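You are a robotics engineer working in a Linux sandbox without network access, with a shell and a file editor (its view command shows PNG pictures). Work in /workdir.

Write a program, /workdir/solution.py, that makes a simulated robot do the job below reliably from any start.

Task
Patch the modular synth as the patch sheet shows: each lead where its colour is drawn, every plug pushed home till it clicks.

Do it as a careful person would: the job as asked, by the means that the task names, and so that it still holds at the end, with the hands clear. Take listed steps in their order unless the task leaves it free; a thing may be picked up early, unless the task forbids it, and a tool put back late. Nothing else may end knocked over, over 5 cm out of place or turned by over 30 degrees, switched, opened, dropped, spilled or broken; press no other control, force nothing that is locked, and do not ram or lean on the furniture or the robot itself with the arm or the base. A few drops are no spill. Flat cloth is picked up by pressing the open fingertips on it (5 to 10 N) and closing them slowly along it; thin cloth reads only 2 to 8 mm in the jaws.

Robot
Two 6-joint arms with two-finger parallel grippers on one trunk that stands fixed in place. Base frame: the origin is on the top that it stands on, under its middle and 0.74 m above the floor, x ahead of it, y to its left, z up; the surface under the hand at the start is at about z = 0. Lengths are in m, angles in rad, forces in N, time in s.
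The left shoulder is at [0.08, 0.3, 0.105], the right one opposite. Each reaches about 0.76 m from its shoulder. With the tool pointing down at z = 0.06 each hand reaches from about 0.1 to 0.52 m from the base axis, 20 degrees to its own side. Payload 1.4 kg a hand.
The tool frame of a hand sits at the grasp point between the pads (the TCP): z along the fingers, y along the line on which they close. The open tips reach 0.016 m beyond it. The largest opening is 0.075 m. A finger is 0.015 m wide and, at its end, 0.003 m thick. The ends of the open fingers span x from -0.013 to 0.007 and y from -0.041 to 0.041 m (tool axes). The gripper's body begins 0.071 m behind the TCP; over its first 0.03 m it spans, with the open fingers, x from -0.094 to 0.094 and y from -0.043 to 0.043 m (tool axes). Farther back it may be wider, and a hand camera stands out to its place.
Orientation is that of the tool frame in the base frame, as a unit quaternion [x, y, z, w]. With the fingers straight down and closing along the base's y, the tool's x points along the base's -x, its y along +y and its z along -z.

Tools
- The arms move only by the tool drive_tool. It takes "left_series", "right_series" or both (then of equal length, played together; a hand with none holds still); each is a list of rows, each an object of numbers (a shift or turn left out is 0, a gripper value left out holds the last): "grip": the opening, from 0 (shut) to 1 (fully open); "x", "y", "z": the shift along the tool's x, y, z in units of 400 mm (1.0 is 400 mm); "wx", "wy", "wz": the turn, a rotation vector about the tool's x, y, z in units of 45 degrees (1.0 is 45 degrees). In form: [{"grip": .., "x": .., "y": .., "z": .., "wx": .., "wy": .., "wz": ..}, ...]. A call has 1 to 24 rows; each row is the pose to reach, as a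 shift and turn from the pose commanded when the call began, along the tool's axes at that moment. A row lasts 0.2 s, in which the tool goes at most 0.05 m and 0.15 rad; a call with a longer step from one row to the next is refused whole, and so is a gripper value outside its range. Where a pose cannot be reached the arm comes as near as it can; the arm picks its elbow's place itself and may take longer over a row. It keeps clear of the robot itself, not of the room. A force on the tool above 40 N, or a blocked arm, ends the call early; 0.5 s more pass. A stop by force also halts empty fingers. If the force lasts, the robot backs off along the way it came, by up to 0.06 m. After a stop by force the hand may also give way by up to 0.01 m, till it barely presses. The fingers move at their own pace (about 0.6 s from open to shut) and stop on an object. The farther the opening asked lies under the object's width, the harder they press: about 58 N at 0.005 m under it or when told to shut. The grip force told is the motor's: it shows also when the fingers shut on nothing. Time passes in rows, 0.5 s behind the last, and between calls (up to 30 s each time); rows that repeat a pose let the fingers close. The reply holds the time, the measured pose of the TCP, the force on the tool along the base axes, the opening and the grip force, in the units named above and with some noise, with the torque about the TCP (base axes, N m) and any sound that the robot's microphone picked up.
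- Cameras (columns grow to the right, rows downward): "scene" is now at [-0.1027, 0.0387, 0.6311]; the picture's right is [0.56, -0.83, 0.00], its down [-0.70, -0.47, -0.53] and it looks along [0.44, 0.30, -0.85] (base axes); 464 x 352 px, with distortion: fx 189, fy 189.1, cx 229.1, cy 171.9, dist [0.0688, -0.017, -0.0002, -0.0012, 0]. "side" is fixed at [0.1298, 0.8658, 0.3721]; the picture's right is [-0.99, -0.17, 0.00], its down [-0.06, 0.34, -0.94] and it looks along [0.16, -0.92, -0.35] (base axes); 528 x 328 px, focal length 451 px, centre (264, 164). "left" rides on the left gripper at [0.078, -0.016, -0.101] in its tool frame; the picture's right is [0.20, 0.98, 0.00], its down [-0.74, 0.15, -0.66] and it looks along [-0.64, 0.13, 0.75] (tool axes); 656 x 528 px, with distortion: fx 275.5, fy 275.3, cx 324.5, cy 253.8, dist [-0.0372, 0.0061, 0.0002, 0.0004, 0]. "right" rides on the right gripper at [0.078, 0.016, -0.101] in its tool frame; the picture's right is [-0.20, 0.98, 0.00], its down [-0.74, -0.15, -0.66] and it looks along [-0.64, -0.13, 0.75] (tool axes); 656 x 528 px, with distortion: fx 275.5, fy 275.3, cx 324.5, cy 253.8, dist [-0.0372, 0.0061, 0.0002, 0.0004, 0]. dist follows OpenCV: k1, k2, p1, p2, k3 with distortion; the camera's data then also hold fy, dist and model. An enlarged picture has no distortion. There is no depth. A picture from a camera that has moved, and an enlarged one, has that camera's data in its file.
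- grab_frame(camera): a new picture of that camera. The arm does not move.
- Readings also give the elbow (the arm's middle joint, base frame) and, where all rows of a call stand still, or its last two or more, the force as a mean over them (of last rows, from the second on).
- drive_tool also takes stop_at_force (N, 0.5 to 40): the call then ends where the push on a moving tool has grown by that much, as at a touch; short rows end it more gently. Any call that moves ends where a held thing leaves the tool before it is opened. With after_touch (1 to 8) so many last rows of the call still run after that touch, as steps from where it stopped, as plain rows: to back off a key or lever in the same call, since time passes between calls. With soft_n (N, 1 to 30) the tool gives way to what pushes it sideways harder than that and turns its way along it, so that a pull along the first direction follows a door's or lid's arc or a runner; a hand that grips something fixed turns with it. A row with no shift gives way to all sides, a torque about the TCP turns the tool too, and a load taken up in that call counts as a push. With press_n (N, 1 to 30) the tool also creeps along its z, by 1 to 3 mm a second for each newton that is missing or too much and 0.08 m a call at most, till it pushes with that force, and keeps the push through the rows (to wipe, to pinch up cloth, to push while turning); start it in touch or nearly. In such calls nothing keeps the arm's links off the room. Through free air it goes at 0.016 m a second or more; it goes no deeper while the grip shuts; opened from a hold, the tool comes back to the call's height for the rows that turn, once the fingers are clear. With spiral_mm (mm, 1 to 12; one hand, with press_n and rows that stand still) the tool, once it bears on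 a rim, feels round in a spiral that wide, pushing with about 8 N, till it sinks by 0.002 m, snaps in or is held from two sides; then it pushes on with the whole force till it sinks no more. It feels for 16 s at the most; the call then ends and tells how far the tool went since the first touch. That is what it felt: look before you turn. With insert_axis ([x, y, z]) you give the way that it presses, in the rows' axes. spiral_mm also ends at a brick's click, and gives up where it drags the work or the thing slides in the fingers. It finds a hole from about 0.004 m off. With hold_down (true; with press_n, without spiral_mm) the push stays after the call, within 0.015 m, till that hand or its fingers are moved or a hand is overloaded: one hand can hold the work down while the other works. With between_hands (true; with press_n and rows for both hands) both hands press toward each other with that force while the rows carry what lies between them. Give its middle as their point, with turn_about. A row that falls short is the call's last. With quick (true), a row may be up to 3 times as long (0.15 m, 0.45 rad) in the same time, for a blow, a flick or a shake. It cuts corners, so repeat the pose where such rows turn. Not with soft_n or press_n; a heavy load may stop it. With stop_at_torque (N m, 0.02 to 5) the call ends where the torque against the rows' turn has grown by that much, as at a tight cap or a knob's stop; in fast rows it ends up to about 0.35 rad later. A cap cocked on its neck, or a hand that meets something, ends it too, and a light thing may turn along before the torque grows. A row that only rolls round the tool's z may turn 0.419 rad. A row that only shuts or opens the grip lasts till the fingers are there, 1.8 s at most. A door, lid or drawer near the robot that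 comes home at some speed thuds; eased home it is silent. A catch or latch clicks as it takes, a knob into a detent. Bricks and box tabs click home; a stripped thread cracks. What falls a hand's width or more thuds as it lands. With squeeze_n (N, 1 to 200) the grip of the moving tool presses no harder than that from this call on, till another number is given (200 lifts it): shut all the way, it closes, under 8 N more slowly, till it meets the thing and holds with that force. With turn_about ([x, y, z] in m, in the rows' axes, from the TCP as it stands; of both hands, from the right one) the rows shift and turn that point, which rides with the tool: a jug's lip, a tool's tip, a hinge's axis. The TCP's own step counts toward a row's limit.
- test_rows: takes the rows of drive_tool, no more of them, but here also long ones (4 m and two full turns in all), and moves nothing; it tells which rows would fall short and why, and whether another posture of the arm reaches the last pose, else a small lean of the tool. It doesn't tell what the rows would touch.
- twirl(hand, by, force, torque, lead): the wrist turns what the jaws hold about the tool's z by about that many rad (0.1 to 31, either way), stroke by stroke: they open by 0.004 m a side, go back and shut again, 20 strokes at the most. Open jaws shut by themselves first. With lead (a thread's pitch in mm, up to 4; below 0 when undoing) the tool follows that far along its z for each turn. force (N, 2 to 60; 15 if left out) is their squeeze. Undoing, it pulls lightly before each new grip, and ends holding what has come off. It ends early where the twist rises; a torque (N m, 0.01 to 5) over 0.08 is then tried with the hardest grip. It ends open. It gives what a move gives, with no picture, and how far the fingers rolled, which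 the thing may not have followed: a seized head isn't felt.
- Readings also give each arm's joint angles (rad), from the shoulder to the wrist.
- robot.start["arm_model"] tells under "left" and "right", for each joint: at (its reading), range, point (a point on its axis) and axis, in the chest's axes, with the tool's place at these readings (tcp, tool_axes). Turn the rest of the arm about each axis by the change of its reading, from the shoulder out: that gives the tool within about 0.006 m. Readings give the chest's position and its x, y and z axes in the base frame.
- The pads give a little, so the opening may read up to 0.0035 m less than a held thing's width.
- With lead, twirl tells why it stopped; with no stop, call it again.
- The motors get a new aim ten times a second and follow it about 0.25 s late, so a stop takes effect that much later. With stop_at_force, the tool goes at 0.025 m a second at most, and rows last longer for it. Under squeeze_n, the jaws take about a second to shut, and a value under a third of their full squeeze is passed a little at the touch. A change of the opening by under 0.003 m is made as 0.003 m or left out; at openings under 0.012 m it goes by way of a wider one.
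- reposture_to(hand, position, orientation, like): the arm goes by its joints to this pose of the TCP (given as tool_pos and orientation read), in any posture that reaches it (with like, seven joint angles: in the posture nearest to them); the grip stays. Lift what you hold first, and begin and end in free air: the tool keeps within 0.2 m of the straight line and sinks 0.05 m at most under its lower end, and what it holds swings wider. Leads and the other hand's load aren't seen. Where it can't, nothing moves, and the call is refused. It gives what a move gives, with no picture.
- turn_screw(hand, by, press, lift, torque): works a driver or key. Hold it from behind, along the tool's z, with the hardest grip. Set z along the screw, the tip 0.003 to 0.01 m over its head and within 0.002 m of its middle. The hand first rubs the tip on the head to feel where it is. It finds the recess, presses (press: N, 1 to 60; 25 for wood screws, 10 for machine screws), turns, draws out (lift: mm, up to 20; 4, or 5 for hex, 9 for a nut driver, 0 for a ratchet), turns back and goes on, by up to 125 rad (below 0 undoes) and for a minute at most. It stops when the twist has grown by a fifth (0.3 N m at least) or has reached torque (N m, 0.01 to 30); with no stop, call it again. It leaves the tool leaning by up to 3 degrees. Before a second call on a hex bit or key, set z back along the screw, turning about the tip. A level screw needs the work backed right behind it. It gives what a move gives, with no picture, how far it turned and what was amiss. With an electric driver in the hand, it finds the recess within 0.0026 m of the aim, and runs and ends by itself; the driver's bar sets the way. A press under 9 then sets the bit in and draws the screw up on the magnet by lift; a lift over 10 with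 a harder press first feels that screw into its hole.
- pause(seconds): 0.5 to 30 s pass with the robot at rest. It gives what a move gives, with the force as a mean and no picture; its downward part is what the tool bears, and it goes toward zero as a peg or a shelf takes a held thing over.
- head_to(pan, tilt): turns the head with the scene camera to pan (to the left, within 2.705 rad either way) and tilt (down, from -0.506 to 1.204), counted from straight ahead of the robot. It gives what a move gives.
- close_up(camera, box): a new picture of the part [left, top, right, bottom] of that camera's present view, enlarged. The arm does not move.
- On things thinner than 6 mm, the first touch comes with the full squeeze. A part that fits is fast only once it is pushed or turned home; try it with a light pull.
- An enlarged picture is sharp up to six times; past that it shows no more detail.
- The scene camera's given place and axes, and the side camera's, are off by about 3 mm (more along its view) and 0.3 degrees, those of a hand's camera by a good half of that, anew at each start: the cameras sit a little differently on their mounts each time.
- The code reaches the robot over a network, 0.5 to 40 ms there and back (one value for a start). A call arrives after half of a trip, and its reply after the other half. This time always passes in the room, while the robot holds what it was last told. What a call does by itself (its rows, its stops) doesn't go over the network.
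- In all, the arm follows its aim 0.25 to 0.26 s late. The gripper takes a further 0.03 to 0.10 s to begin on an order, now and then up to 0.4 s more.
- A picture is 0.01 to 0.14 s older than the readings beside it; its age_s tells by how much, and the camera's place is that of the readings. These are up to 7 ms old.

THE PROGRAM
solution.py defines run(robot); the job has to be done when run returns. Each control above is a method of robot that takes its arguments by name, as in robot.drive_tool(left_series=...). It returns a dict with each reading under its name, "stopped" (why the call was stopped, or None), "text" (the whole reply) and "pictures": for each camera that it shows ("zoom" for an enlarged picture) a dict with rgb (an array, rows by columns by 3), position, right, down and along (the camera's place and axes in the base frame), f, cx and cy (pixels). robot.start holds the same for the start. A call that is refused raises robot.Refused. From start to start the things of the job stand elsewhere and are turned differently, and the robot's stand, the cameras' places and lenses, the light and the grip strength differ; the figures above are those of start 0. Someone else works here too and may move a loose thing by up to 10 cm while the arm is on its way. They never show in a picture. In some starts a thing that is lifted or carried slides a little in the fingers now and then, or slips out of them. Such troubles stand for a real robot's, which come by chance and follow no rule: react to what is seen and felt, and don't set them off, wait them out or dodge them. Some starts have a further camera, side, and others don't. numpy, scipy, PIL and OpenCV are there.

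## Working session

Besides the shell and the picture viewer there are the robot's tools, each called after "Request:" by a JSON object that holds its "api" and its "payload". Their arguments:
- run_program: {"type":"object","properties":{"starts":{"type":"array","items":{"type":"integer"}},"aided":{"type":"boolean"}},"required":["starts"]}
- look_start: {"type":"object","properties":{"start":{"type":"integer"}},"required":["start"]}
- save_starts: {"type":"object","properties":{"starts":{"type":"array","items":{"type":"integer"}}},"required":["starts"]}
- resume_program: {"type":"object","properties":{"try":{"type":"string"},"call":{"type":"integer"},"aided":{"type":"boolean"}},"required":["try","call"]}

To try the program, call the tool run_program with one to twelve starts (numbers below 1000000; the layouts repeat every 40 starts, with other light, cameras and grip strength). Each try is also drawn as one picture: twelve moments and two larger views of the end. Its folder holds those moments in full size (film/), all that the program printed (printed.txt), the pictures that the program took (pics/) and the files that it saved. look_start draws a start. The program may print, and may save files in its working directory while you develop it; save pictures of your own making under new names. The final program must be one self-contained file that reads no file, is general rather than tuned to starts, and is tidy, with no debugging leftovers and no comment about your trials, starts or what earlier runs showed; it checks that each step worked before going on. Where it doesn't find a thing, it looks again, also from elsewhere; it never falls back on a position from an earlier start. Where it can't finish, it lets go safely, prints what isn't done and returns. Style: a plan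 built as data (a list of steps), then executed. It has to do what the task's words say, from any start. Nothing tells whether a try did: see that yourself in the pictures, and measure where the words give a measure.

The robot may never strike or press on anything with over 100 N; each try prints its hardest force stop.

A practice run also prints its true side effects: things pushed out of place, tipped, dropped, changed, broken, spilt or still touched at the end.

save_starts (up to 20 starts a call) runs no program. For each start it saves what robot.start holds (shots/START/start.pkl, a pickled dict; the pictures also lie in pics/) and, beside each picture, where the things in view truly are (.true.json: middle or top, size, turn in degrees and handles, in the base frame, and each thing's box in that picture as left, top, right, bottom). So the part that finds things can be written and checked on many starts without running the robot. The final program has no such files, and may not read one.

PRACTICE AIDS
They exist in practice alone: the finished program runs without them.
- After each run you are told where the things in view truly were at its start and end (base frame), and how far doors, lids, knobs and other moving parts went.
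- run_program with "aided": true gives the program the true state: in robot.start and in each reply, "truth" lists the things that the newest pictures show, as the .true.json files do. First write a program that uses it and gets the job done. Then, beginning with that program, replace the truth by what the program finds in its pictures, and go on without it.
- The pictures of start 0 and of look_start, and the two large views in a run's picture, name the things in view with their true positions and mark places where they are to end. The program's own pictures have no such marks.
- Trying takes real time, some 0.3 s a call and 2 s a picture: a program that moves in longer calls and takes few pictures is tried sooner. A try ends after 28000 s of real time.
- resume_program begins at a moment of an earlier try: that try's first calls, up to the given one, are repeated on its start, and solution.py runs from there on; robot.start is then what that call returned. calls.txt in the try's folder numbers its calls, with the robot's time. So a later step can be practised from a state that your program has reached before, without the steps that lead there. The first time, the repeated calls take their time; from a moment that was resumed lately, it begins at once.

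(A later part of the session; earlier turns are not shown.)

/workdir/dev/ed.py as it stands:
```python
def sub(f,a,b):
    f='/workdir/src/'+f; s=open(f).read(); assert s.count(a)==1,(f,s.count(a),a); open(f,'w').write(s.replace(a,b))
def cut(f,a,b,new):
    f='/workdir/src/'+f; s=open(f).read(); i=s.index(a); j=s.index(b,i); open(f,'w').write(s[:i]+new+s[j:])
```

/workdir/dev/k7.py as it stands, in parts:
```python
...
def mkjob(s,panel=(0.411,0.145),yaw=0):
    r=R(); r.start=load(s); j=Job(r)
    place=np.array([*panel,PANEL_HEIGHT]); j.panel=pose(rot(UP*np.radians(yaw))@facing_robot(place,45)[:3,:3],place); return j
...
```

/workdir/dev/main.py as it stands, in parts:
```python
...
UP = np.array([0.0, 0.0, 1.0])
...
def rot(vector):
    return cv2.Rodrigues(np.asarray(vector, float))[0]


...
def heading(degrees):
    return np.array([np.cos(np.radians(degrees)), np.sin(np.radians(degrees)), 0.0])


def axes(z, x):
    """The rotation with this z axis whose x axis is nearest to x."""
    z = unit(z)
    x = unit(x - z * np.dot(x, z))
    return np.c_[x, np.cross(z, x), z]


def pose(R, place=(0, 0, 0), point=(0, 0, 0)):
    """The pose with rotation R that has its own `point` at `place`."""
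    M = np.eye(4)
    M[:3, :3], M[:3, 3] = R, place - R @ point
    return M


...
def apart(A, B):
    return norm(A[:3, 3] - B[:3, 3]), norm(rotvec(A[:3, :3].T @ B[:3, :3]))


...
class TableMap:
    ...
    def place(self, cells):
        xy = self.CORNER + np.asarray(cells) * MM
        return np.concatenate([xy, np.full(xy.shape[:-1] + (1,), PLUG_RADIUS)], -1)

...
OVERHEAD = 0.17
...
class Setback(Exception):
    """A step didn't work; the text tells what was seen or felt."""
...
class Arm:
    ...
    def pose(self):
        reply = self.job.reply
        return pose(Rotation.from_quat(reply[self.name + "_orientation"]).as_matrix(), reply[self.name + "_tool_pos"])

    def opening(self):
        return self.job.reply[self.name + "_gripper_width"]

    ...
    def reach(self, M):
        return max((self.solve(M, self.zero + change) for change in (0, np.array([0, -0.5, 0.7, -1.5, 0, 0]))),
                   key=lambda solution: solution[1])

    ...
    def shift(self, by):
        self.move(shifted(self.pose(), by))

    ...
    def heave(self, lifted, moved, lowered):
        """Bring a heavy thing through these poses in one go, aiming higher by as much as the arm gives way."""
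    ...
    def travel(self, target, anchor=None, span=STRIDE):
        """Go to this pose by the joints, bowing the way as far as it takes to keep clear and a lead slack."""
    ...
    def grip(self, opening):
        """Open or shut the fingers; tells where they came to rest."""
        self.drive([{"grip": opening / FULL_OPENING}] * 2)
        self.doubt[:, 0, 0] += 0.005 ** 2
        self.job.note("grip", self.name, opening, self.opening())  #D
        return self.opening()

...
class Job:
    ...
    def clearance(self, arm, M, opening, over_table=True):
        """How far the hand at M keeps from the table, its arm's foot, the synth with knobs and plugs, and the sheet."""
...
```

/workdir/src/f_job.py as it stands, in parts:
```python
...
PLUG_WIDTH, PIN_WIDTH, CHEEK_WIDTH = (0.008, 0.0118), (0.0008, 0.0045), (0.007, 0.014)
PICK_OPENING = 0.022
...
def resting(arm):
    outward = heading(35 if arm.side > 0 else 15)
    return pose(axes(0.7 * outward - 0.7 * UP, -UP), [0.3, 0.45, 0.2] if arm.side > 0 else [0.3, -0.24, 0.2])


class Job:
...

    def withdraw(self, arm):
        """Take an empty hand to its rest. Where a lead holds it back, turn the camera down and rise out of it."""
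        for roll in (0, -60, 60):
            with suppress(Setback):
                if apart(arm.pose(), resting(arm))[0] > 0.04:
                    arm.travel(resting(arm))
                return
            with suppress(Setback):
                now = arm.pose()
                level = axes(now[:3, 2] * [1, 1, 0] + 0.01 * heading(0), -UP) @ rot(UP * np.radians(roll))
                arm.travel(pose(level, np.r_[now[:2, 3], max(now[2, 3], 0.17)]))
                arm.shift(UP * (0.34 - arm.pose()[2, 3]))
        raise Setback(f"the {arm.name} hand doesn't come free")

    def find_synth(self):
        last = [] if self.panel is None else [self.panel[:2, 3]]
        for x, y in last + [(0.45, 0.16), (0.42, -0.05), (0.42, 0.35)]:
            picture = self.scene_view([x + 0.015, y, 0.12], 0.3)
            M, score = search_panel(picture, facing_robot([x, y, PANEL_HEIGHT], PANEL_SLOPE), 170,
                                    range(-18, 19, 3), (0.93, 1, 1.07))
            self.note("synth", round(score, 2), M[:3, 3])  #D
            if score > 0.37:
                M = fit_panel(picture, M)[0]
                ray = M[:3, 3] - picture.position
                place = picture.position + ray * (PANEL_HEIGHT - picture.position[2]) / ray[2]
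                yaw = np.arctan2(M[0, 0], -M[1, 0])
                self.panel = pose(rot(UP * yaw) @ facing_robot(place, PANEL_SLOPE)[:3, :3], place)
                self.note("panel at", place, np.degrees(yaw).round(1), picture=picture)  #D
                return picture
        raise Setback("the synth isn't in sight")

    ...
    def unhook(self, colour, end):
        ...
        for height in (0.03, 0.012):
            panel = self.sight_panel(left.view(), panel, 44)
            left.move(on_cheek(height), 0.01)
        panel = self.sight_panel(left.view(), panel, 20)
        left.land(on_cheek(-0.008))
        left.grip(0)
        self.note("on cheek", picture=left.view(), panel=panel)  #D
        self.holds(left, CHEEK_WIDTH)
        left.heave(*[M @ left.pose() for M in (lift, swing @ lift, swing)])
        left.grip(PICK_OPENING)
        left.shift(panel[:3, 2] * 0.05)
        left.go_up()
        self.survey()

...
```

```bash
cd /workdir; sed -n 280,450p src/f_job.py
```

```text
        return next((way for way, q in sorted(ways, key=lambda way: way[0]) if self.left.may_take(q)), None)

    def find_plugs(self, colour):
        """The loose plugs of this colour with their ways; if the head sees none, as the left hand sees them."""
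        loose = 2 - list(self.plugged.values()).count(colour)
        for lookout in (None, [0.28, 0.33, 0.15], [0.28, 0.1, 0.13], [0.2, 0.12, 0.15]):
            if lookout:
                self.left.travel(pose(axes(-UP, -heading(0)), lookout))
                self.map_table([self.left.view()])
            plugs = [(plug, self.way_to(plug)) for plug in self.table.plugs(colour)[:loose]]
            self.note("plugs", colour, self.table.scores[0], [(p[:2, 3], np.degrees(np.arctan2(p[1, 2], p[0, 2])).round(), w and np.round(w, 3)) for p, w in plugs], table=[p for p, _ in plugs])  #D
            if plugs:
                return plugs
        raise Setback(f"no loose {colour} plug is in sight")

    def rake(self, step, plug):
        """Drag a plug that can't be gripped toward open table with the shut fingertips.

        Where they have tried that or can't get behind the plug, they catch its cable instead.
        """
        left, place = self.left, apply(plug, PLUG_MIDDLE)
        tries = len(self.tried_at(plug)) + (self.off_synth(place)[1] < 0.012)
        self.tried.append((place, None))
        if tries % 3:
            cable = self.table.place(np.argwhere(self.table.layers[step.colour] > 0.5))
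            behind_tail = apply(plug, PLUG_TAIL - UP * 0.025 * (tries % 3))
            place = min(cable, key=lambda p: norm(p - behind_tail) + 5 * max(0, 0.024 - self.off_synth(p)[1]))
        away, distance = self.off_synth(place)
        if distance > 0.09:
            away = unit(self.free_spot(step, place) - place + 1e-4 * heading(0))
        elif abs(away @ self.panel[:3, 0]) > 0.7:
            away = unit(away - 0.7 * heading(0))
        beyond = place - apply(plug, PLUG_MIDDLE) - away * np.clip(distance - 0.004, 0.003, 0.022) - UP * PLUG_RADIUS

        def behind(R, height):
            return self.raised(pose(R, apply(plug, PLUG_MIDDLE) + beyond, UP * FINGERTIP), height)

        def merit(R):
            poses = [behind(R, 0.06), behind(R, 0), shifted(behind(R, 0), away * RAKE_LENGTH)]
            room = min(self.clearance(left, M, 0, False) for M in poses[:2])
            return (5 * min(0.2, *(left.reach(M)[1] for M in poses)) + 60 * min(room, 0.01)
                    - 0.3 * abs(R[:, 0] @ away) + 0.3 * R[:, 2] @ (away - UP))

        R = max((axes(heading(toward) * slant - UP, rot(UP * np.radians(turn)) @ away)
                 for toward in range(-120, 121, 40) for slant in (0.4, 0.8) for turn in (-120, -90, -60, 60, 90, 120)),
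                key=merit)
        self.note("rake", tries, place, away, distance, R[:, 2], R[:, 0], merit(R))  #D
        left.grip(0)
        left.come_down(behind(R, 0.06), span=1)
        with suppress(Setback):
            plug = self.watch(left, step.colour, plug, 0.025)
            left.move(behind(R, 0.025))
            plug = self.watch(left, step.colour, plug, 0.008)
        left.land(behind(R, -0.004))
        self.snap()  #D
        with suppress(Setback):
            left.move(shifted(left.pose(), away * RAKE_LENGTH - UP * 0.005), 0.01)
        self.snap()  #D
        left.touch(shifted(left.pose(), UP * 0.06), 0.015)

    def grab(self, colour, plug, way):
        """Steer the left hand down onto this plug by its camera, shut it and lift the plug."""
        left = self.left

        def above(height):
            M = holding(plug, leaning(plug, way.lean), way.skew)
            return self.raised(shifted(M, unit(np.cross(UP, plug[:3, 2])) * way.offset), height)

        left.grip(PICK_OPENING)
        left.come_down(above(0.06), span=1)
        mapped, plug = plug, self.watch(left, colour, plug, 0.025)
        if plug[:3, 2] @ mapped[:3, 2] < 0.85:
            way = self.way_to(pose(plug[:3, :3], apply(mapped, PLUG_MIDDLE), PLUG_MIDDLE)) or way
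            self.note("other way", way)  #D
            left.go_up()
            left.come_down(above(0.06))
            plug = self.watch(left, colour, plug, 0.015)
        for _ in range(3):
            left.move(above(0.018))
            plug = self.watch(left, colour, plug, 0.008)
            if norm((apply(left.pose(), GRASP) - apply(above(0), GRASP))[:2]) < 0.006:
                break
        left.land(above(-0.002))
        short = (apply(left.pose(), GRASP) - apply(above(0), GRASP))[2]
        if short > 0.003 and left.force()[2] < 5:
            left.land(above(-0.002 - short))
        left.grip(0)
        self.held, self.skew = inv(left.pose()) @ plug, way.skew
        self.held[1, 3] = 0
        self.holds(left, PLUG_WIDTH)
        self.holder = left
        left.move(self.raised(left.pose(), 0.06))
        left.go_up()
        self.holds(left, PLUG_WIDTH)

    def pick_up(self, step):
        plugs = self.find_plugs(step.colour)
        plugs.sort(key=lambda found: found[1].cost - 4 * found[0][0, 3] if found[1] else np.inf)
        (plug, way), *others = plugs
        if not way:
            self.rake(step, plug)
            raise Setback("the plug lay where it can't be gripped and has been raked out first")
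        self.tried.append((apply(plug, PLUG_MIDDLE), way))
        self.grab(step.colour, plug, way)
        if not HANDY_SKEWS[0] < self.skew < HANDY_SKEWS[1]:
            raise Setback("the plug lay awkwardly and goes to a freer place first")
        stays_handy = any(way and way.cost + sum(self.under_loop(c, other[:3, 3]) for c in step.loops) < 0.8
                          for other, way in others)
        if self.anchor(step.colour) is None and not stays_handy:
            self.draw_out(step)

    def free_spot(self, step, anchor):
        """The clearest place on the table that the left hand reaches, and this lead from the anchor."""
        cells = np.moveaxis(np.mgrid[140:220:5, 275:560:5], 0, -1).reshape(-1, 2)
        places = self.table.place(cells)
        merit = np.minimum(self.table.room(step.colour)[tuple(cells.T)], 0.05) - 0.1 * abs(places[:, 1] - anchor[1])
        merit -= 0.05 * sum(self.under_loop(colour, places) for colour in step.loops)
        merit -= np.maximum(0, norm(places - anchor, axis=1) + 0.06 - LEAD_REACH)
        merit -= np.maximum(0, norm(places - meetings(None)[1][:3, 3], axis=1) - LEAD_REACH)
        merit -= 0.7 * np.maximum(0, places[:, 0] - (self.panel[0, 3] - 0.19))
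        merit -= np.maximum(0, 0.2 - norm((places - self.left.pivots[0])[:, :2], axis=1))
        return places[merit.argmax()]

    def draw_out(self, step):
        """Lift the whole lead by the held plug, so that its other plug comes down on a free spot."""
        spot = self.free_spot(step, apply(self.seated(step.jack), PLUG_TAIL))
        plugs = [plug_at(spot + ahead * 0.08 + UP * HANGING_LENGTH, ahead) for ahead in map(heading, range(0, 360, 20))]
        now = self.left.joints()

        def merit(M):
            q, margin = self.left.reach(M)
            return 20 * min(margin, 0.2) - norm(q - now)

        self.note("draw out", spot)  #D
        self.left.travel(max((holding(plug, leaning(plug, lean), self.skew)
                              for plug in plugs for lean in (-80, -50, 50, 80)), key=merit))
        self.snap()  #D

    # ---- changing hands

    def take(self, arm, colour, plug, aim, gap, widths):
        """Steer the open hand by its camera to aim(plug), by way of aim(plug, gap), and shut it on the plug."""
        expected, opening, deeper = plug[:3, 3], arm.opening(), np.eye(4)
        plug = self.watch(arm, colour, shifted(plug, self.misreading[arm.name]), 0.035)
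        for _ in range(3):
            for away in (gap, 0, 0, 0):
                arm.move(aim(plug, away) @ deeper, step=0.01)
                plug = self.watch(arm, colour, plug, 0.008)
                if (abs((inv(arm.pose()) @ aim(plug) @ deeper)[:3, 3]) < [0.0025, 0.0035, 0.0025]).all():
                    break
            self.misreading[arm.name] = plug[:3, 3] - expected
            held = inv(arm.pose()) @ plug
            if widths[0] < arm.grip(0) < widths[1]:
                self.holder, self.held = arm, held
                return
            deeper[2, 3] += 0.002 if arm.opening() < widths[0] else -0.002
            arm.grip(opening)
        raise Setback(f"the {arm.name} hand gets no proper hold of the plug")

    def hand_over(self, step):
        left, right, anchor = self.left, self.right, self.anchor(step.colour)
        meeting = meetings(anchor)[0]
        left.travel(holding(meeting, leaning(meeting, 45), min(self.skew, 92)), anchor)
        self.holds(left, PLUG_WIDTH)
        plug = left.pose() @ plug_at(self.held[:3, 3], rot([0, np.radians(self.skew), 0]) @ UP)
        right.grip(0.018)
        right.travel(on_pin(shifted(plug, self.misreading["right"]), 0.05), span=1)
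        self.take(right, step.colour, plug, on_pin, 0.02, PIN_WIDTH)
        left.grip(0.03)
        left.shift(left.pose()[:3, 2] * -0.05 + UP * 0.015)
```

```bash
cd /workdir; cat src/d_table.py; cat dev/p28d.py; cat dev/build.py; cat dev/y1.py; ls runs | tail -20
```

```text
# ---------------------------------------------------------------- what lies on the table

class TableMap:
    """The table in front of the robot seen from above, a cell to the millimetre: one layer for each colour."""
    CORNER, SHAPE = np.array([0.07, -0.22]), (490, 800)

    def __init__(self, pictures, panel, plugged):
        self.eye = pictures[0].position
        cells = self.place(np.moveaxis(np.indices(self.SHAPE), 0, -1))
        self.layers = {colour: np.zeros(self.SHAPE, np.float32) for colour in COLOURS}
        inset = np.zeros(self.SHAPE)
        for picture in pictures:
            uv = picture.project(cells)
            margin = np.minimum(uv, picture.size - 1 - uv).min(2)
            better, inset = margin > inset, np.maximum(inset, margin)
            for colour, layer in self.layers.items():
                layer[better] = sample(picture.tint(colour), uv)[better]
        face, *cheeks = [apply(panel, on_panel([(u, v) for u in ends for v in (-66, 70)], 0.004))
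                         for ends in ((-154, 154), (-154, -138), (138, 154))]
        hidden = [face] + [np.vstack([cheek, cheek * [1, 1, 0]]) for cheek in cheeks]
        hidden += [apply(M, np.vstack([BODY, TAPER]) * 1.2) for M in plugged]
        self.open = 1 - filled(self.SHAPE, *[self.shadow(points) for points in hidden])
        for layer in self.layers.values():
            layer *= self.open
            full = np.clip(cv2.blur(layer, (7, 7)).max(), 0.6, 1)
            layer[:] = np.clip((layer / full - 0.45) / 0.3, 0, 1)

    def place(self, cells):
        xy = self.CORNER + np.asarray(cells) * MM
        return np.concatenate([xy, np.full(xy.shape[:-1] + (1,), PLUG_RADIUS)], -1)

    def shadow(self, points):
        """The map's (column, row) that these points cover for the camera."""
        rays = points - self.eye
        xy = self.eye[:2] + rays[..., :2] * (PLUG_RADIUS - self.eye[2]) / rays[..., 2:]
        return ((xy - self.CORNER) / MM)[..., ::-1]

    def plugs(self, colour):
        """Poses of the plugs of this colour, the clearest first."""
        layer, found = self.layers[colour], []
        thick = cv2.blur(layer, (9, 9))
        while thick.max() > 0.55 and len(found) < 12:
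            cell = np.array(np.unravel_index(thick.argmax(), self.SHAPE))
            score, M = self.match_plug(layer, cell)
            found.append((score, M))
            cv2.circle(thick, cell[::-1].tolist(), 6, 0, -1)
            if score > 0.5:
                thick *= 1 - filled(self.SHAPE, self.shadow(apply(M, np.vstack([BODY, TAPER]))))
        plugs = []
        for score, M in sorted(found, key=lambda item: -item[0]):
            middle = apply(M, PLUG_MIDDLE)
            offsets = [apply(inv(other), middle) - PLUG_MIDDLE for _, other in plugs]
            if score > 0.5 and all(norm(d[:2]) > 0.009 or abs(d[2]) > 0.028 for d in offsets):
                plugs.append((score, M))
        self.scores = [round(s, 2) for s, _ in plugs], [round(s, 2) for s, _ in found]  #D
        return [M for _, M in plugs]

    def match_plug(self, layer, cell, n=42, reach=14):
        patch = cv2.getRectSubPix(layer, (2 * (n + reach) + 1,) * 2, cell[::-1].astype(float).tolist())
        best = (-1, None)
        for angle in range(0, 360, 6):
            M = pose(axes(heading(angle), UP), self.place(cell), PLUG_MIDDLE)
            body, tail, core, nose = [filled((2 * n + 1,) * 2, self.shadow(apply(M, part)) - cell[::-1] + n)
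                                      for part in (BODY, TAPER, BODY * [0.4, 0.4, 1], rings((2, 4), (12, 4)))]
            tail, nose = tail * (1 - body), nose * (1 - body)
            rim = cv2.dilate(body, np.ones((7, 7))) * (1 - body) * (1 - tail)
            pattern = sum(weight * part / (part.sum() + 1)
                          for weight, part in ((1.2, body), (-0.4, core), (0.2, tail), (-0.5, rim), (-0.2, nose)))
            _, score, _, (column, row) = cv2.minMaxLoc(cv2.matchTemplate(patch, pattern, cv2.TM_CCORR))
            if score > best[0]:
                best = (score, shifted(M, np.array([row - reach, column - reach, 0]) * MM))
        return best

    def covers(self, upper, lower):
        """Whether one lead lies across the other: then it bridges gaps in that one."""
        lead, top = [(self.layers[colour] > 0.5).astype(np.uint8) for colour in (lower, upper)]
        core = cv2.erode(lead, np.ones((3, 3))) > 0
        bridges = cv2.dilate(top, np.ones((21, 21))) & cv2.dilate(lead, np.ones((31, 31)))

        def pieces(mask):
            return (np.bincount(ndi.label(mask, np.ones((3, 3)))[0][core]) > 10).sum()

        return pieces(lead) > pieces(lead | bridges)

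    def middle(self, colour):
        return self.place(ndi.center_of_mass(cv2.erode(self.layers[colour], np.ones((3, 3))) + 1e-9))

    def room(self, colour):
        """For each cell, how far it is from the synth and from leads of other colours."""
        taken = sum(layer for c, layer in self.layers.items() if c != colour) + (1 - self.open)
        return ndi.distance_transform_edt(taken < 0.5) * MM



def _run(robot):
    job = Job(robot)
    job.begin()
    plan = make_plan(job)
    job.plug_in(plan[0])
    job.survey()
    try:
        job.unhook("green", -1)
    except Setback as s:
        print(s)
        job.note("SETBACK", s)
        job.let_go(plan[0])
        job.survey()
    try:
        job.pick_up(plan[0])
        job.left.travel(holding(meetings(None)[0], leaning(meetings(None)[0], 45), min(job.skew, 92)))
        print("free")
    except Setback as s:
        print(s)
        job.note("SETBACK", s)
    job.snap()
import glob,sys,re
src=''.join(open(f).read() for f in sorted(glob.glob('/workdir/src/[a-y]_*.py')))
open('/workdir/dev/main.py','w').write(src)
if len(sys.argv)>1:
    if sys.argv[1]=='final': src=''.join(l for l in src.splitlines(True) if not l.rstrip().endswith('#D'))
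    else: src+=open('/workdir/src/z_debug.py').read()
    open('/workdir/solution.py','w').write(src.rstrip('\n')+'\n')
import glob,re,numpy as np
for d in sorted(glob.glob('/workdir/runs/0[345][1247]_start*/trace.txt')):
    ys=[];sh=[]
    for l in open(d):
        m=re.search(r'in hand ([\d.]+) \[([^\]]*)\]',l)
        if m:
            sh.append(float(m[1]))
            if float(m[1])>0.72: ys.append(float(m[2].split()[1]))
    if len(ys)>10:
        ys=np.array(ys); print(d.split('/')[-2][:3]+'_'+d.split('start')[1].split('/')[0],len(sh),len(ys),'y med %.1f  5%% %.1f 95%% %.1f zero %.2f'%(np.median(ys),*np.percentile(ys,[5,95]),np.mean(ys==0)))
051_start58
051_start59
051_start60
051_start61
051_start62
051_start63
051_start64
051_start66
051_start67
051_start68
052_start108
052_start28
052_start68
053_start108
053_start28
053_start68
054_start108
054_start148
054_start28
054_start68
```

```bash
cd /workdir/dev; cat tr.py; grep -n "UNHOOK" ../runs/054_start28/trace.txt; n=$(grep -n "UNHOOK" ../runs/054_start28/trace.txt | head -1 | cut -d: -f1); sed -n "$n,$((n+50))p" ../runs/054_start28/trace.txt | cut -c1-260
```

```text
import sys,re
# tr.py run_start from to   (call numbers) | tr.py run_start  (steps and setbacks)
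L=open(f'/workdir/runs/{sys.argv[1]}/trace.txt').read().split('\n')
def short(l):
    l=re.sub(r'\s+',' ',l).replace('[ ','[').replace(' ]',']').replace(', ',',').replace('0.','.').replace('Step(colour=','').replace('jack=','').replace("'",'')
    return re.sub(r'^(\[\d+\]) [\d.]+',r'\1',l)[:int(sys.argv[4]) if len(sys.argv)>4 else 150]
for l in L:
    m=re.match(r'\[(\d+)\]',l)
    if not m: continue
    if len(sys.argv)>2:
        if int(sys.argv[2])<=int(m[1])<=int(sys.argv[3]): print(short(l))
    elif re.search('STEP|SETBACK|lost|draw out|UNSEATED|plan',l): print(short(l.split('loops')[0])[:110])
37:[54] 51.9  UNHOOK 0.04667512652134573 0.003057923115842012
[54] 51.9  UNHOOK 0.04667512652134573 0.003057923115842012
[55] 53.6  grip left 0.022 0.022
[55] 53.6  route left 1 0.051
[59] 59.0     left [0.354 0.347 0.169] err [-2.3, -1.1, -0.6] F [-2.3, -0.5, -1.4] w 0.022
[61] 61.0     left [0.358 0.346 0.116] err [1.7, -1.6, -1.7] F [2.4, 0.9, 0.9] w 0.022
[62] 61.0  panel 0.57 0.24 [0.427 0.197 0.075] [-0.689  0.007  0.725]
[63] 62.7     left [0.387 0.343 0.095] err [2.1, 0.5, 0.3] F [-2.9, 0.0, -2.2] w 0.022
[64] 62.7  panel 0.56 0.31 [0.427 0.197 0.075] [-0.686  0.007  0.728]
[65] 64.0     left [0.398 0.345 0.083] err [-0.1, 1.8, 0.5] F [-2.0, -0.1, -1.6] w 0.022
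[66] 64.0  panel 0.55 0.39 [0.428 0.198 0.075] [-0.685 -0.004  0.728]
[67] 65.7     left [0.405 0.344 0.076] err [-5.8, 0.7, 6.9] F [-6.6, -0.3, 3.4] w 0.022
[68] 66.8  grip left 0 0.0118
[69] 66.8 <010> on cheek
[70] 68.7  heave [0.404 0.34  0.095] [ -3.4   0.5 -14.9] 0.0118
[71] 71.9  SETBACK the left arm was stopped: stopped in row 11 (left hand): the held thing left the tool; the commanded pose is now the measured one
[72] 77.6  grip left 0.026 0.0081
[73] 79.0     left [0.448 0.331 0.112] err [-0.8, -10.0, -14.8] F [-1.6, -1.8, -12.6] w 0.0149
[74] 79.0 <011> snap
[75] 80.3  route left 1 0.002
[81] 87.0     left [0.297 0.449 0.199] err [-3.1, -1.3, -0.6] F [0.8, -0.3, 0.7] w 0.026
[82] 87.0  synth 0.51 [0.471 0.222 0.042]
[82] 87.0 <012> panel at [0.441 0.211 0.075] -5.3
[87] 87.0 <013> plugs green [0.89, 0.83] [(([0.292, 0.187]), (-114.0), ([ 0.372, 80.   ,  0.   ,  0.003])), (([0.279, 0.204]), (-114.0), ([ 0.293, 80.   ,  0.   , -0.003]))]
[88] 90.6  grip left 0.022 0.022
[88] 90.6  route left 1 0.088
[89] 94.0     left [0.285 0.223 0.169] err [2.5, 0.9, -1.0] F [-1.7, 1.3, -0.9] w 0.022
[92] 97.1     left [0.284 0.221 0.077] err [1.2, -0.8, -0.2] F [0.3, 0.5, 0.9] w 0.022
[93] 97.1 <014> watch left 0.76 0.96 [ 3.  -2.9  3.1] [-3.  2. -5.] in tool [ 7.2 -5.1 70.5]
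[94] 98.5     left [0.288 0.216 0.038] err [0.3, -3.4, 1.0] F [0.0, -0.3, 0.5] w 0.022
[95] 98.5 <015> watch left 0.83 0.96 [1.6 0.7 0.4] [-1.  0.  0.] in tool [ 7.2 -2.2 31.5]
[96] 100.3     left [0.29  0.221 0.018] err [-0.2, 0.9, 1.1] F [-0.8, -0.9, 2.5] w 0.022
[97] 101.5  grip left 0 0.0102
[99] 103.9     left [0.286 0.222 0.076] err [-0.2, 0.1, -2.1] F [-0.7, -0.8, -1.3] w 0.0102
[102] 107.1     left [0.285 0.222 0.172] err [0.1, 0.2, 2.2] F [1.5, 0.0, 0.8] w 0.0102
[102] 107.1  route left 1 0.105
[106] 111.7     left [0.289 0.087 0.197] err [-1.9, -2.4, -1.1] F [1.3, 0.0, 1.1] w 0.0102
[107] 111.7 <016> snap
```

```bash
cd /workdir; cat src/z_debug.py; cat dev/sn.py dev/mix.py dev/pc.py dev/fin.py; sed -n 1,60p src/b_panel.py
```

```text
import os, traceback, pickle
np.set_printoptions(precision=3, suppress=True, linewidth=200)
_log = open("trace.txt", "a", buffering=1)
_n = [0, 0]


def _fmt(a):
    if isinstance(a, np.ndarray):
        return str(a.round(1) if abs(a).max() > 1.5 else a.round(3))
    return str(a).replace("np.float64", "").replace("array", "")


def _note(self, *args, picture=None, plug=None, panel=None, table=None):
    tag = ""
    if picture is not None or table is not None:
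        _n[0] += 1
        tag = f"<{_n[0]:03d}>"
        os.makedirs("dbg", exist_ok=True)
        if picture is not None:
            im = picture.rgb.astype(np.uint8).copy()
            if plug is not None:
                for part in (BODY, TAPER, rings((0, 1.75), (13, 1.75), (14, 0.6))):
                    cv2.polylines(im, [(cv2.convexHull(picture.project(apply(plug, part)).astype(np.float32)) * 16).astype(np.int32)], True, (255, 0, 255), 1, cv2.LINE_AA, 4)
            if panel is not None:
                for uv in picture.project(apply(panel, on_panel(list(JACKS.values())))):
                    cv2.circle(im, tuple((uv * 16).astype(int).tolist()), 24, (0, 255, 255), -1, cv2.LINE_AA, 4)
        else:
            tm = self.table
            im = sum(tm.layers[c][..., None] * np.array(col) for c, col in zip(COLOURS, ((255, 0, 0), (0, 255, 0), (60, 100, 255), (255, 255, 0))))
            im = np.clip(im + (1 - tm.open[..., None]) * 50, 0, 255).astype(np.uint8)
            for P in table:
                a, b = tm.shadow(apply(P, [PLUG_TAIL, PLUG_TIP])).astype(int)
                cv2.arrowedLine(im, tuple(a.tolist()), tuple(b.tolist()), (255, 255, 255), 1)
            im = im[::-1, ::-1].copy()
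        cv2.imwrite(f"dbg/{_n[0]:03d}.jpg", im[:, :, ::-1])
    print(f"[{_n[1]}] {self.reply['time_s']}", tag, *[_fmt(a) for a in args], file=_log)


def _trace(self, arm, q):
    r = self.reply
    extra = [l for l in r["text"].split("\n") if not l.startswith(("left_", "right_", "chest", "head", "time_s", "left joints allow", "right joints allow"))]
    _note(self, "  ", arm.name, arm.pose()[:3, 3], "err", ((arm.pose()[:3, 3] - arm.forward(q)[:3, 3]) * 1000).round(1).tolist(), "F", r[arm.name + "_ft_force"], "w", arm.opening(), *extra)


class _Counted:
    def __init__(self, robot):
        self._robot = robot

    def __getattr__(self, name):
        f = getattr(self._robot, name)
        if name in ("start", "Refused"):
            return f

        def g(**k):
            _n[1] += 1
            return f(**k)
        return g


def _snap(self):
    _note(self, "snap", picture=self.scene_view([0.3, 0.13, 0.12], 0.28))


Job.note, Job.trace, Job.snap = _note, _trace, _snap
_run = run


def run(robot):
    try:
        _run(_Counted(robot))
    except Exception:
        print(traceback.format_exc()[-600:])
import re,sys,subprocess
# sn.py run:start:call ... : the survey picture before and the snap at the setback with this call number
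ids=[]
for a in sys.argv[1:]:
    r,s,c=a.split(':'); L=open(f'/workdir/runs/{r}_start{s}/trace.txt').read().split('\n')
    i=next(i for i,l in enumerate(L) if l.startswith(f'[{c}]') and 'SETBACK' in l)
    b=[l for l in L[:i] if 'panel at' in l][-1]
    sn=[l for l in L[i-2:i+2] if ' snap' in l][0]
    ids+= [f"{r}:{s}:{int(re.search(r'<(\d+)>',x)[1])}" for x in (b,sn)]
subprocess.run(['python3','mix.py',','.join(ids),'4','400','320'])
import sys,glob
from mont import *
# mix.py run:start:id,... cols w h
items=[a.split(':') for a in sys.argv[1].split(',')]
fs=[f'/workdir/runs/{r}_start{s}/dbg/{int(i):03d}.jpg' for r,s,i in items]
cols,w,h=map(int,sys.argv[2:5])
save('/workdir/dev/v/a.png',mont([cv2.imread(f)[:,:,::-1] for f in fs],cols,(w,h),[f'{s}:{i}' for r,s,i in items]))
import glob,cv2,sys
from mont import *
# pc.py run_start call,call,... cols w h : the program's own pictures by call number
d=f'/workdir/runs/{sys.argv[1]}/'
fs=sorted((f for f in glob.glob(d+'pics/*.png') if not f.split('/')[-1].startswith('000_')),key=lambda f:int(f.split('/')[-1].split('_')[0]))
calls=[int(l.split()[0]) for l in open(d+'calls.txt') if len(l.split())>3 and l.split()[3] in('close_up','grab_frame')]
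assert len(fs)==len(calls),(len(fs),len(calls))
want=[min(range(len(calls)),key=lambda i:abs(calls[i]-int(c))) for c in sys.argv[2].split(',')]
cols,w,h=map(int,sys.argv[3:6])
save('/workdir/dev/v/a.png',mont([cv2.imread(fs[i])[:,:,::-1] for i in want],cols,(w,h),[str(calls[i]) for i in want]))
print('ok')
import sys,glob,re,cv2,numpy as np
# fin.py run [starts] : the last panel picture of each try, cropped
run=sys.argv[1]
ds=sorted(glob.glob(f'/workdir/runs/{run}_start*'),key=lambda d:int(d.split('start')[-1]))
if len(sys.argv)>2: ds=[d for d in ds if d.split('start')[-1] in sys.argv[2].split(',')]
ims=[]
for d in ds:
    ps=sorted(glob.glob(d+'/pics/*zoom*.png'),key=lambda p:int(re.search(r'(\d+)_',p.split('/')[-1])[1]))
    im=cv2.imread(ps[-4]); h,w=im.shape[:2]
    im=im[int(h*0.36):int(h*0.95),int(w*0.2):int(w*0.8)]
    im=cv2.resize(im,(500,370),interpolation=cv2.INTER_CUBIC)
    im=np.clip(im*(150/np.percentile(im,80)),0,255).astype(np.uint8)
    cv2.putText(im,d.split('start')[-1],(5,20),0,0.7,(255,255,255),2); ims.append(im)
while len(ims)%3: ims.append(ims[0]*0)
cv2.imwrite('v/a.png',np.vstack([np.hstack(ims[i:i+3]) for i in range(0,len(ims),3)]))
# ---------------------------------------------------------------- the panel and its drawing on the sheet
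# Panel frame: origin in the middle of the face, x to the right, y up the slope, z out of it. Layout in mm.

JACKS = {
    "sequencer pitch": (-123, -6), "oscillator pitch": (-67, -6), "filter cutoff": (11, -6),
    "wobbler sine": (67, -6), "sequencer gate": (-101, -42), "oscillator sub": (-69.5, -42),
    "oscillator pulse": (-42.5, -42), "filter in": (-13.5, -42), "filter out": (13.5, -42),
    "wobbler ramp": (56, -42), "output in": (112, -42),
}
MODULES = range(-112, 113, 56)
KNOBS = [(u, 32) for u in MODULES]
SCREWS = [(u + du, v) for u in MODULES for du in (-21, 21) for v in (-61, 61)]
PANEL_SLOPE, PANEL_HEIGHT = 45, 0.0754
JACK_RADIUS = 5.7


def on_panel(uv, height=0.0):
    uv = np.asarray(uv, float) * MM
    return np.concatenate([uv, np.full(uv.shape[:-1] + (1,), height)], -1)


def is_dark(u):
    return (abs(u) > 28) & (abs(u) < 84)


def facing_robot(place, slope):
    """A panel frame at this place that leans back from the robot."""
    up = rot([0, -np.radians(slope), 0])[:, 0]
    return pose(np.c_[[0, -1, 0], up, np.cross([0, -1, 0], up)], place)


def panel_edges():
    """Rows of (u, v, direction toward the light side, weight) along the edges on the panel."""
    edges = []
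    for u in (-84, -28, 28, 84):
        side = 1 if is_dark(u - 1) else -1
        edges += [(u + 0.4 * side, v, side, 0, 1.0) for v in range(-60, 61, 3)]
    for u in range(-136, 137, 3):
        if not is_dark(u - 2) and not is_dark(u + 2):
            edges += [(u, -64, 0, 1, 0.5), (u, 64, 0, -1, 0.5)]
    for (u, v), radius, n in [(c, JACK_RADIUS, 16) for c in JACKS.values()] + [(c, 2.3, 8) for c in SCREWS]:
        side = -1 if is_dark(u) else 1
        for a in np.arange(n) * 2 * np.pi / n:
            edges.append((u + radius * np.cos(a), v + radius * np.sin(a), side * np.cos(a), side * np.sin(a), 1.0))
    return np.array(edges)


def panel_grid(cell, margin=0):
    half_u, half_v = 146 + margin, 70 + margin
    return np.dstack(np.meshgrid(np.arange(-half_u, half_u, cell) + cell / 2,
                                 np.arange(half_v, -half_v, -cell) - cell / 2))


def panel_image(cell, on_paper):
    grid = panel_grid(cell)
    u, v = grid[..., 0], grid[..., 1]
    image = np.where(is_dark(u), 0.15, 1.0)
    image[(abs(u) > 140) | (abs(v) > 64)] = 1.25 if on_paper else 0.15
    for centre in JACKS.values():
        image[norm(grid - centre, axis=2) < JACK_RADIUS] = 0.7
```

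```bash
cd /workdir/dev; python3 tr.py 051_start62 | tail -40; tail -5 ../runs/051_start62/calls.txt
```

```text
[851] SETBACK yellow sequencer pitch the left hands camera doesnt show the yellow plug where it should be
[859] STEP yellow,sequencer pitch,
[999] STEP yellow,oscillator pitch,
[1015] SETBACK yellow oscillator pitch the left hands camera doesnt show the yellow plug where it should be
[1022] STEP yellow,oscillator pitch,
[1034] SETBACK yellow oscillator pitch the left hands camera doesnt show the yellow plug where it should be
[1042] STEP yellow,oscillator pitch,
[1054] SETBACK yellow oscillator pitch the left hands camera doesnt show the yellow plug where it should be
[1062] STEP yellow,oscillator pitch,
[1074] SETBACK yellow oscillator pitch the left hands camera doesnt show the yellow plug where it should be
[1082] STEP red,oscillator pulse,
[1104] draw out [.215 .095 .006]
[1108] SETBACK red oscillator pulse something holds the left hand back
[1143] STEP red,oscillator pulse,
[1239] STEP red,filter in,
[1261] SETBACK red filter in the left hands camera doesnt show the red plug where it should be
[1273] STEP red,filter in,
[1399] SETBACK red filter in the plug didnt click
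[1425] STEP red,filter in,
[1550] SETBACK red filter in the plug didnt click
[1575] STEP red,filter in,
[1697] SETBACK red filter in the plug didnt click
[1725] STEP green,output in,
[1855] SETBACK green output in the plug didnt click
[1883] STEP green,output in,
[1989] STEP yellow,oscillator pitch,
[2091] STEP red,filter in,
[2227] SETBACK red filter in the plug didnt click
[2252] STEP red,filter in,
[2378] SETBACK red filter in the plug didnt click
[2405] STEP red,filter in,
[2526] SETBACK red filter in the plug didnt click
[2554] STEP red,filter in,
[2681] SETBACK red filter in the plug didnt click
[2712] STEP red,filter in,
[2841] SETBACK red filter in the plug didnt click
[2870] STEP red,filter in,
[3003] SETBACK red filter in the plug didnt click
[3029] STEP red,filter in,
[3170] SETBACK red filter in the plug didnt click
3196 3306.3 s drive_tool
3197 3306.3 s close_up
3198 3306.8 s close_up
3199 3306.8 s close_up
3200 3306.9 s close_up
```

```bash
cd /workdir/dev; python3 tr.py 051_start62 825 1110 130 | grep -v "err\|route" | grep "<\|SETBACK\|STEP" | cut -c1-130 | awk 'NR<14 || NR>45' | head -60
```

```text
[838] STEP yellow,sequencer pitch,loops=(blue,))
[839] <202> panel at [.428 .193 .075] -5.4
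[844] <203> plugs yellow [.91,.65,.59,.56] [(([.263,.275]),(-6.0),([.,-55.,.,.])),(([.278,.426]),(6.0),([.01,-55. ,. ,.]))]
[850] <204> watch left .36 .19 [-9.4 3.1 -17.6] [-5. 3. -11.] in tool [33.2 1.8 84.6]
[851] <205> watch left .46 .15 [-13.6 9.8 -21.7] [1. -. 6.] in tool [32.5 17.8 9.1]
[851] SETBACK yellow sequencer pitch the left hands camera doesnt show the yellow plug where it should be
[852] <206> snap
[859] STEP yellow,sequencer pitch,loops=(blue,))
[860] <207> panel at [.428 .193 .075] -5.4
[865] <208> plugs yellow [.91,.65,.59,.56] [(([.263,.275]),(-6.0),([.,-55.,.,.])),(([.278,.426]),(6.0),([.534,-65. ,-12. ,.]))]
[871] <209> watch left .84 1.0 [1.2 7.6 -3.] [2. 1. 2.] in tool [3.1 1.1 71.1]
[874] <210> watch left .84 1.0 [.916 -.777 -.762] [-1. -. .] in tool [-3.9 -.9 38.9]
[891] <211> watch right .67 .76 [4.4 3.1 -1.9] [-. . -.] in tool [-11.1 .1 72.5]
[989] <244> in hand .91 [1.7 2.9 27.3] [.003 -. 1.] tip [-1.1 .8 8.9]
[991] <245> in hand .96 [1.6 3. 27.2] [.003 -. 1.] tip [-.1 .6 -4.1]
[993] <246> in hand .96 [1.6 3. 27.2] [.003 -. 1.] tip [. .8 -7.5]
[995] <247> in hand .89 [1.6 3. 27.2] [.003 -. 1.] tip [.8 . -13.4]
[999] STEP yellow,oscillator pitch,loops=(blue,))
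[1004] <248> panel at [.428 .193 .075] -5.4
[1008] <249> plugs yellow [.78,.53] [(([.226,.465]),(-126.0),([.111,8. ,. ,.]))]
[1014] <250> watch left .11 .0 [-2.6 1.1 .] [. . .] in tool [8.2 3.9 74.2]
[1015] <251> watch left .11 .0 [6.4 1.1 2.1] [. . .] in tool [3.3 -3.4 71.3]
[1015] SETBACK yellow oscillator pitch the left hands camera doesnt show the yellow plug where it should be
[1016] <252> snap
[1022] STEP yellow,oscillator pitch,loops=(blue,))
[1023] <253> panel at [.428 .193 .075] -5.4
[1027] <254> plugs yellow [.77,.54] [(([.259,.521]),(-156.0),([.195,9. ,. ,-.003]))]
[1033] <255> watch left .13 .0 [.7 -1.8 -.4] [. . .] in tool [15.5 -4.7 72.6]
[1034] <256> watch left .13 .0 [.6 -2.2 -.7] [. . .] in tool [15.8 -5. 72.9]
[1034] SETBACK yellow oscillator pitch the left hands camera doesnt show the yellow plug where it should be
[1035] <257> snap
[1042] STEP yellow,oscillator pitch,loops=(blue,))
[1043] <258> panel at [.428 .193 .075] -5.4
[1047] <259> plugs yellow [.76,.55] [(([.258,.519]),(-156.0),([.611,8. ,-12. ,-.003]))]
[1053] <260> watch left .12 .0 [3.8 -1.9 .4] [. . .] in tool [3.8 -2.6 7.8]
[1054] <261> watch left .18 .15 [-46. 36.4 2.3] [17. -38. -.] in tool [31.6 33.7 85.6]
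[1054] SETBACK yellow oscillator pitch the left hands camera doesnt show the yellow plug where it should be
[1055] <262> snap
[1062] STEP yellow,oscillator pitch,loops=(blue,))
[1063] <263> panel at [.428 .193 .075] -5.4
[1067] <264> plugs yellow [.76,.55] [(([.263,.521]),(-156.0),([1.146,10. ,-12. ,-.003]))]
[1073] <265> watch left .13 .0 [-.075 1.199 1.048] [. . .] in tool [25.4 -13.6 68.3]
[1074] <266> watch left .13 .0 [2.7 -2.7 .2] [. . .] in tool [24.4 -18.3 68.3]
[1074] SETBACK yellow oscillator pitch the left hands camera doesnt show the yellow plug where it should be
[1075] <267> snap
[1082] STEP red,oscillator pulse,loops=(blue,yellow))
[1083] <268> panel at [.428 .193 .075] -5.4
[1088] <269> plugs red [.87,.86] [(([.271,.136]),(66.0),([.05,8. ,. ,.])),(([.247,.145]),(66.0),([.05,8. ,. ,.]))]
[1095] <270> watch left .8 .96 [3.7 3.6 2.5] [1. -1. 4.] in tool [11.7 -.8 67.3]
[1097] <271> watch left .75 .77 [-.325 .877 -.319] [2. -1. 1.] in tool [12.2 -3.4 32.5]
[1107] <272> snap
[1108] SETBACK red oscillator pulse something holds the left hand back
[1109] <273> snap
```

```bash
cd /workdir/dev; python3 mix.py 051:62:248,051:62:249,051:62:252,051:62:253,051:62:257,051:62:263,051:62:268,051:62:273 4 420 330 && echo ok
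```

```text
ok
```

View /workdir/dev/v/a.png

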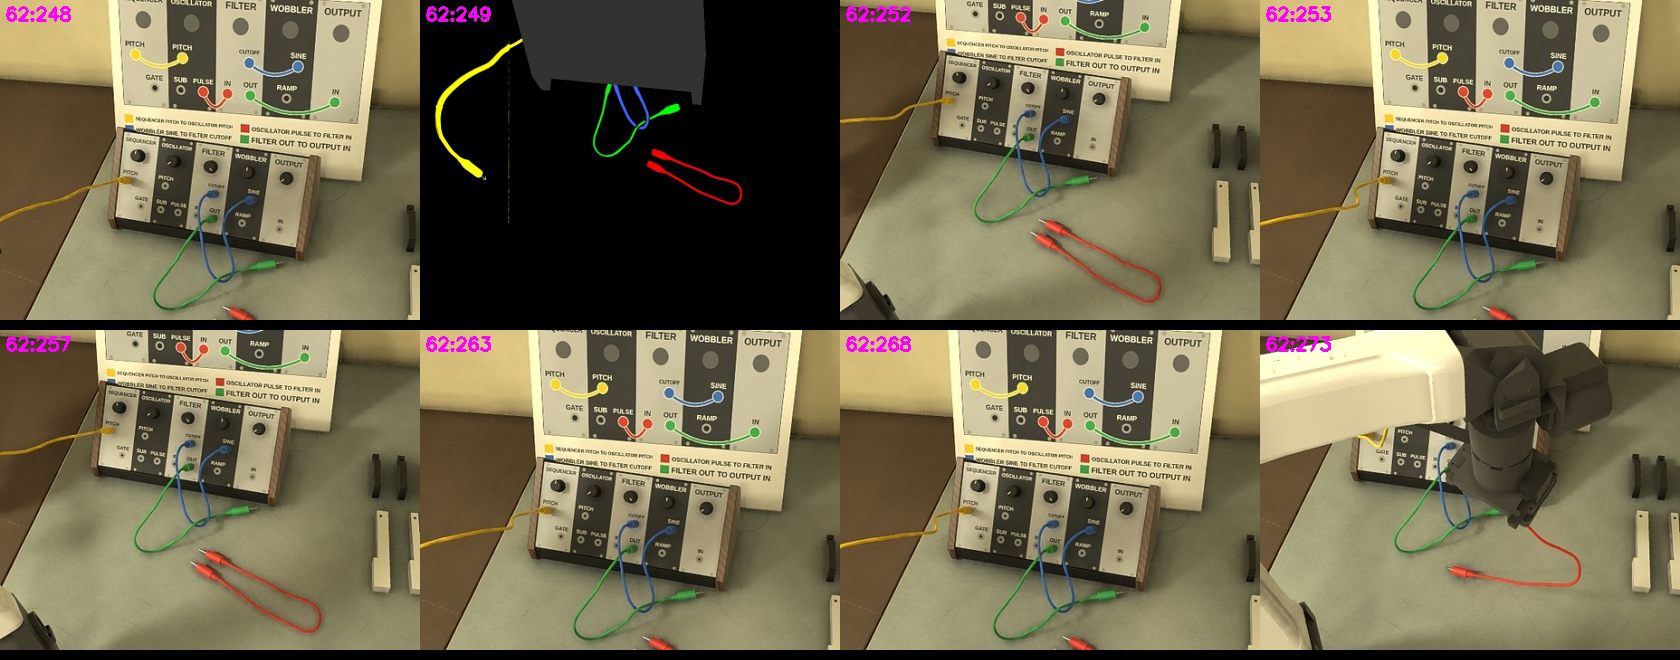

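```bash
cd /workdir/dev; cat ed.py; ls *.py | tr '\n' ' '; echo; ls ../shots | tr '\n' ' '; grep -l "Job(" *.py | tr '\n' ' '
```

```text
def sub(f,a,b):
    f='/workdir/src/'+f; s=open(f).read(); assert s.count(a)==1,(f,s.count(a),a); open(f,'w').write(s.replace(a,b))
def cut(f,a,b,new):
    f='/workdir/src/'+f; s=open(f).read(); i=s.index(a); j=s.index(b,i); open(f,'w').write(s[:i]+new+s[j:])
arm.py build.py c1.py c2.py c3.py c4.py c5.py c6.py c7.py cov.py crop.py e1.py e10.py e11.py e2.py e3.py e35.py e36.py e4.py e40.py e41.py e42.py e5.py e6.py e7.py e8.py e9.py ed.py fin.py g1.py g2.py g3.py ids.py k1.py k2.py k3.py k4.py k5.py k6.py k7.py k8.py k9.py kin.py l1.py lay.py lay2.py lib.py m1.py m2.py m3.py m4.py m5.py main.py mix.py mont.py p1.py p2.py p28b.py p28c.py p28d.py p3.py p4.py p5.py panel.py pc.py pics.py plug.py probe28.py r1.py r35.py resume_base.py see.py show.py sn.py sol_034.py sol_037.py sol_042.py st1.py st2.py st3.py st4.py st5.py st6.py st7.py st8.py st9.py t1.py t2.py t3.py t4.py t5.py tr.py u1.py uh.py y1.py 
0 1 10 11 12 13 14 15 16 17 18 19 2 20 21 22 23 24 25 26 27 28 29 3 30 31 32 33 34 35 36 37 38 39 4 5 6 7 8 9 cov.py g3.py k6.py k7.py main.py p28b.py p28c.py p28d.py probe28.py r1.py resume_base.py sol_034.py sol_037.py sol_042.py t1.py 
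```

```bash
cd /workdir/dev; head -20 k7.py; python3 - <<'E'
from ed import *
cut('f_job.py','    def withdraw(self, arm):','    def find_synth(self):','''    def shed(self, arm, place, ahead, roll=0):
        """Level the hand at this place with its camera down and rise, so that a lead that lies over it slides off."""
        level = axes(ahead * [1, 1, 0] + 0.01 * heading(0), -UP) @ rot(UP * np.radians(roll))
        with suppress(Setback):
            arm.travel(pose(level, np.r_[place[:2], max(place[2], OVERHEAD)]))
            arm.shift(UP * (0.34 - arm.pose()[2, 3]))

    def withdraw(self, arm):
        """Take an empty hand to its rest, and out of a lead that holds it back."""
        for roll in (0, -60, 60):
            with suppress(Setback):
                if apart(arm.pose(), resting(arm))[0] > 0.04:
                    arm.travel(resting(arm))
                return
            self.shed(arm, arm.pose()[:3, 3], arm.pose()[:3, 2], roll)
        raise Setback(f"the {arm.name} hand doesn't come free")

''')
sub('f_job.py','''        left.heave(*[M @ left.pose() for M in (lift, swing @ lift, swing)])
        left.grip(PICK_OPENING)
''','''        with suppress(Setback):
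            left.heave(*[M @ left.pose() for M in (lift, swing @ lift, swing)])
        # Fingers that have slipped off the cheek stay shut, since a knob is near.
        if left.opening() > CHEEK_WIDTH[0]:
            left.grip(PICK_OPENING)
''')
E
python3 build.py
```

```text
from main import *; from mont import *
np.set_printoptions(precision=3,suppress=True,linewidth=160)
class R: pass
def mkjob(s,panel=(0.411,0.145),yaw=0):
    r=R(); r.start=load(s); j=Job(r)
    place=np.array([*panel,PANEL_HEIGHT]); j.panel=pose(rot(UP*np.radians(yaw))@facing_robot(place,45)[:3,:3],place); return j
if __name__=='__main__':
    j=mkjob(1,yaw=-4); L=j.left; print(np.degrees(L.limits))
    A=from_behind(meetings(None)[1]); P=j.panel
    B=pose(axes(-P[:3,2],-P[:3,1]),apply(P,on_panel(JACKS['output in'],0.055)),UP*0.0415)
    qa,qb=L.reach(A)[0],L.reach(B)[0]; print(np.degrees(qa),np.degrees(qb))
    for t in np.linspace(0,1,7):
        M=L.forward(qa+(qb-qa)*t); print(M[:3,3],'z',M[:3,2],'x',M[:3,0],'cam',apply(M,L.mount))
```

```bash
cd /workdir/dev; cat > s1.py <<'E'
from k7 import *
j=mkjob(1,panel=(0.42,0.17)); L=j.left
for place in ([0.3,0.1],[0.32,0.05],[0.34,0.1],[0.36,0.15],[0.3,0.0],[0.33,0.2],[0.35,0.3]):
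    for h in (-60,-45,-30,-15):
        R=axes(heading(h),-UP)
        print(place,h,[ (round(L.reach(pose(R,[*place,z]))[1],2), round(j.clearance(L,pose(R,[*place,z]),0.022),3)) for z in (0.17,0.22,0.34)])
E
python3 s1.py | sed 's/np.float64//g'
```

```text
[0.3, 0.1] -60 [((0.18), (0.052)), ((0.36), (0.102)), ((0.83), (0.193))]
[0.3, 0.1] -45 [((0.15), (0.052)), ((0.33), (0.083)), ((0.77), (0.18))]
[0.3, 0.1] -30 [((0.15), (0.052)), ((0.34), (0.086)), ((0.79), (0.183))]
[0.3, 0.1] -15 [((0.21), (0.052)), ((0.38), (0.102)), ((0.69), (0.199))]
[0.32, 0.05] -60 [((0.29), (0.052)), ((0.44), (0.102)), ((0.92), (0.21))]
[0.32, 0.05] -45 [((0.25), (0.052)), ((0.42), (0.102)), ((0.9), (0.205))]
[0.32, 0.05] -30 [((0.28), (0.052)), ((0.44), (0.102)), ((0.91), (0.211))]
[0.32, 0.05] -15 [((0.36), (0.052)), ((0.5), (0.102)), ((0.67), (0.222))]
[0.34, 0.1] -60 [((0.28), (0.052)), ((0.44), (0.102)), ((0.77), (0.195))]
[0.34, 0.1] -45 [((0.22), (0.052)), ((0.39), (0.102)), ((0.88), (0.198))]
[0.34, 0.1] -30 [((0.21), (0.052)), ((0.39), (0.102)), ((0.87), (0.196))]
[0.34, 0.1] -15 [((0.26), (0.052)), ((0.42), (0.102)), ((0.88), (0.209))]
[0.36, 0.15] -60 [((0.32), (0.052)), ((0.47), (0.102)), ((0.52), (0.181))]
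[0.36, 0.15] -45 [((0.23), (0.052)), ((0.4), (0.102)), ((0.88), (0.194))]
[0.36, 0.15] -30 [((0.19), (0.052)), ((0.37), (0.099)), ((0.86), (0.191))]
[0.36, 0.15] -15 [((0.2), (0.052)), ((0.38), (0.102)), ((0.87), (0.195))]
[0.3, 0.0] -60 [((0.33), (0.052)), ((0.48), (0.102)), ((0.94), (0.221))]
[0.3, 0.0] -45 [((0.33), (0.052)), ((0.48), (0.102)), ((0.94), (0.22))]
[0.3, 0.0] -30 [((0.38), (0.052)), ((0.53), (0.102)), ((0.91), (0.222))]
[0.3, 0.0] -15 [((0.49), (0.052)), ((0.53), (0.102)), ((0.53), (0.222))]
[0.33, 0.2] -60 [((0.25), (0.052)), ((0.26), (0.102)), ((0.26), (0.188))]
[0.33, 0.2] -45 [((0.16), (0.052)), ((0.34), (0.094)), ((0.64), (0.176))]
[0.33, 0.2] -30 [((0.12), (0.037)), ((0.31), (0.07)), ((0.69), (0.171))]
[0.33, 0.2] -15 [((0.11), (0.032)), ((0.31), (0.066)), ((0.68), (0.17))]
[0.35, 0.3] -60 [((-0.12), (0.052)), ((-0.12), (0.102)), ((-0.12), (0.21))]
[0.35, 0.3] -45 [((0.15), (0.052)), ((0.15), (0.102)), ((0.15), (0.196))]
[0.35, 0.3] -30 [((0.19), (0.052)), ((0.36), (0.102)), ((0.5), (0.181))]
[0.35, 0.3] -15 [((0.13), (0.047)), ((0.32), (0.078)), ((0.73), (0.173))]
```

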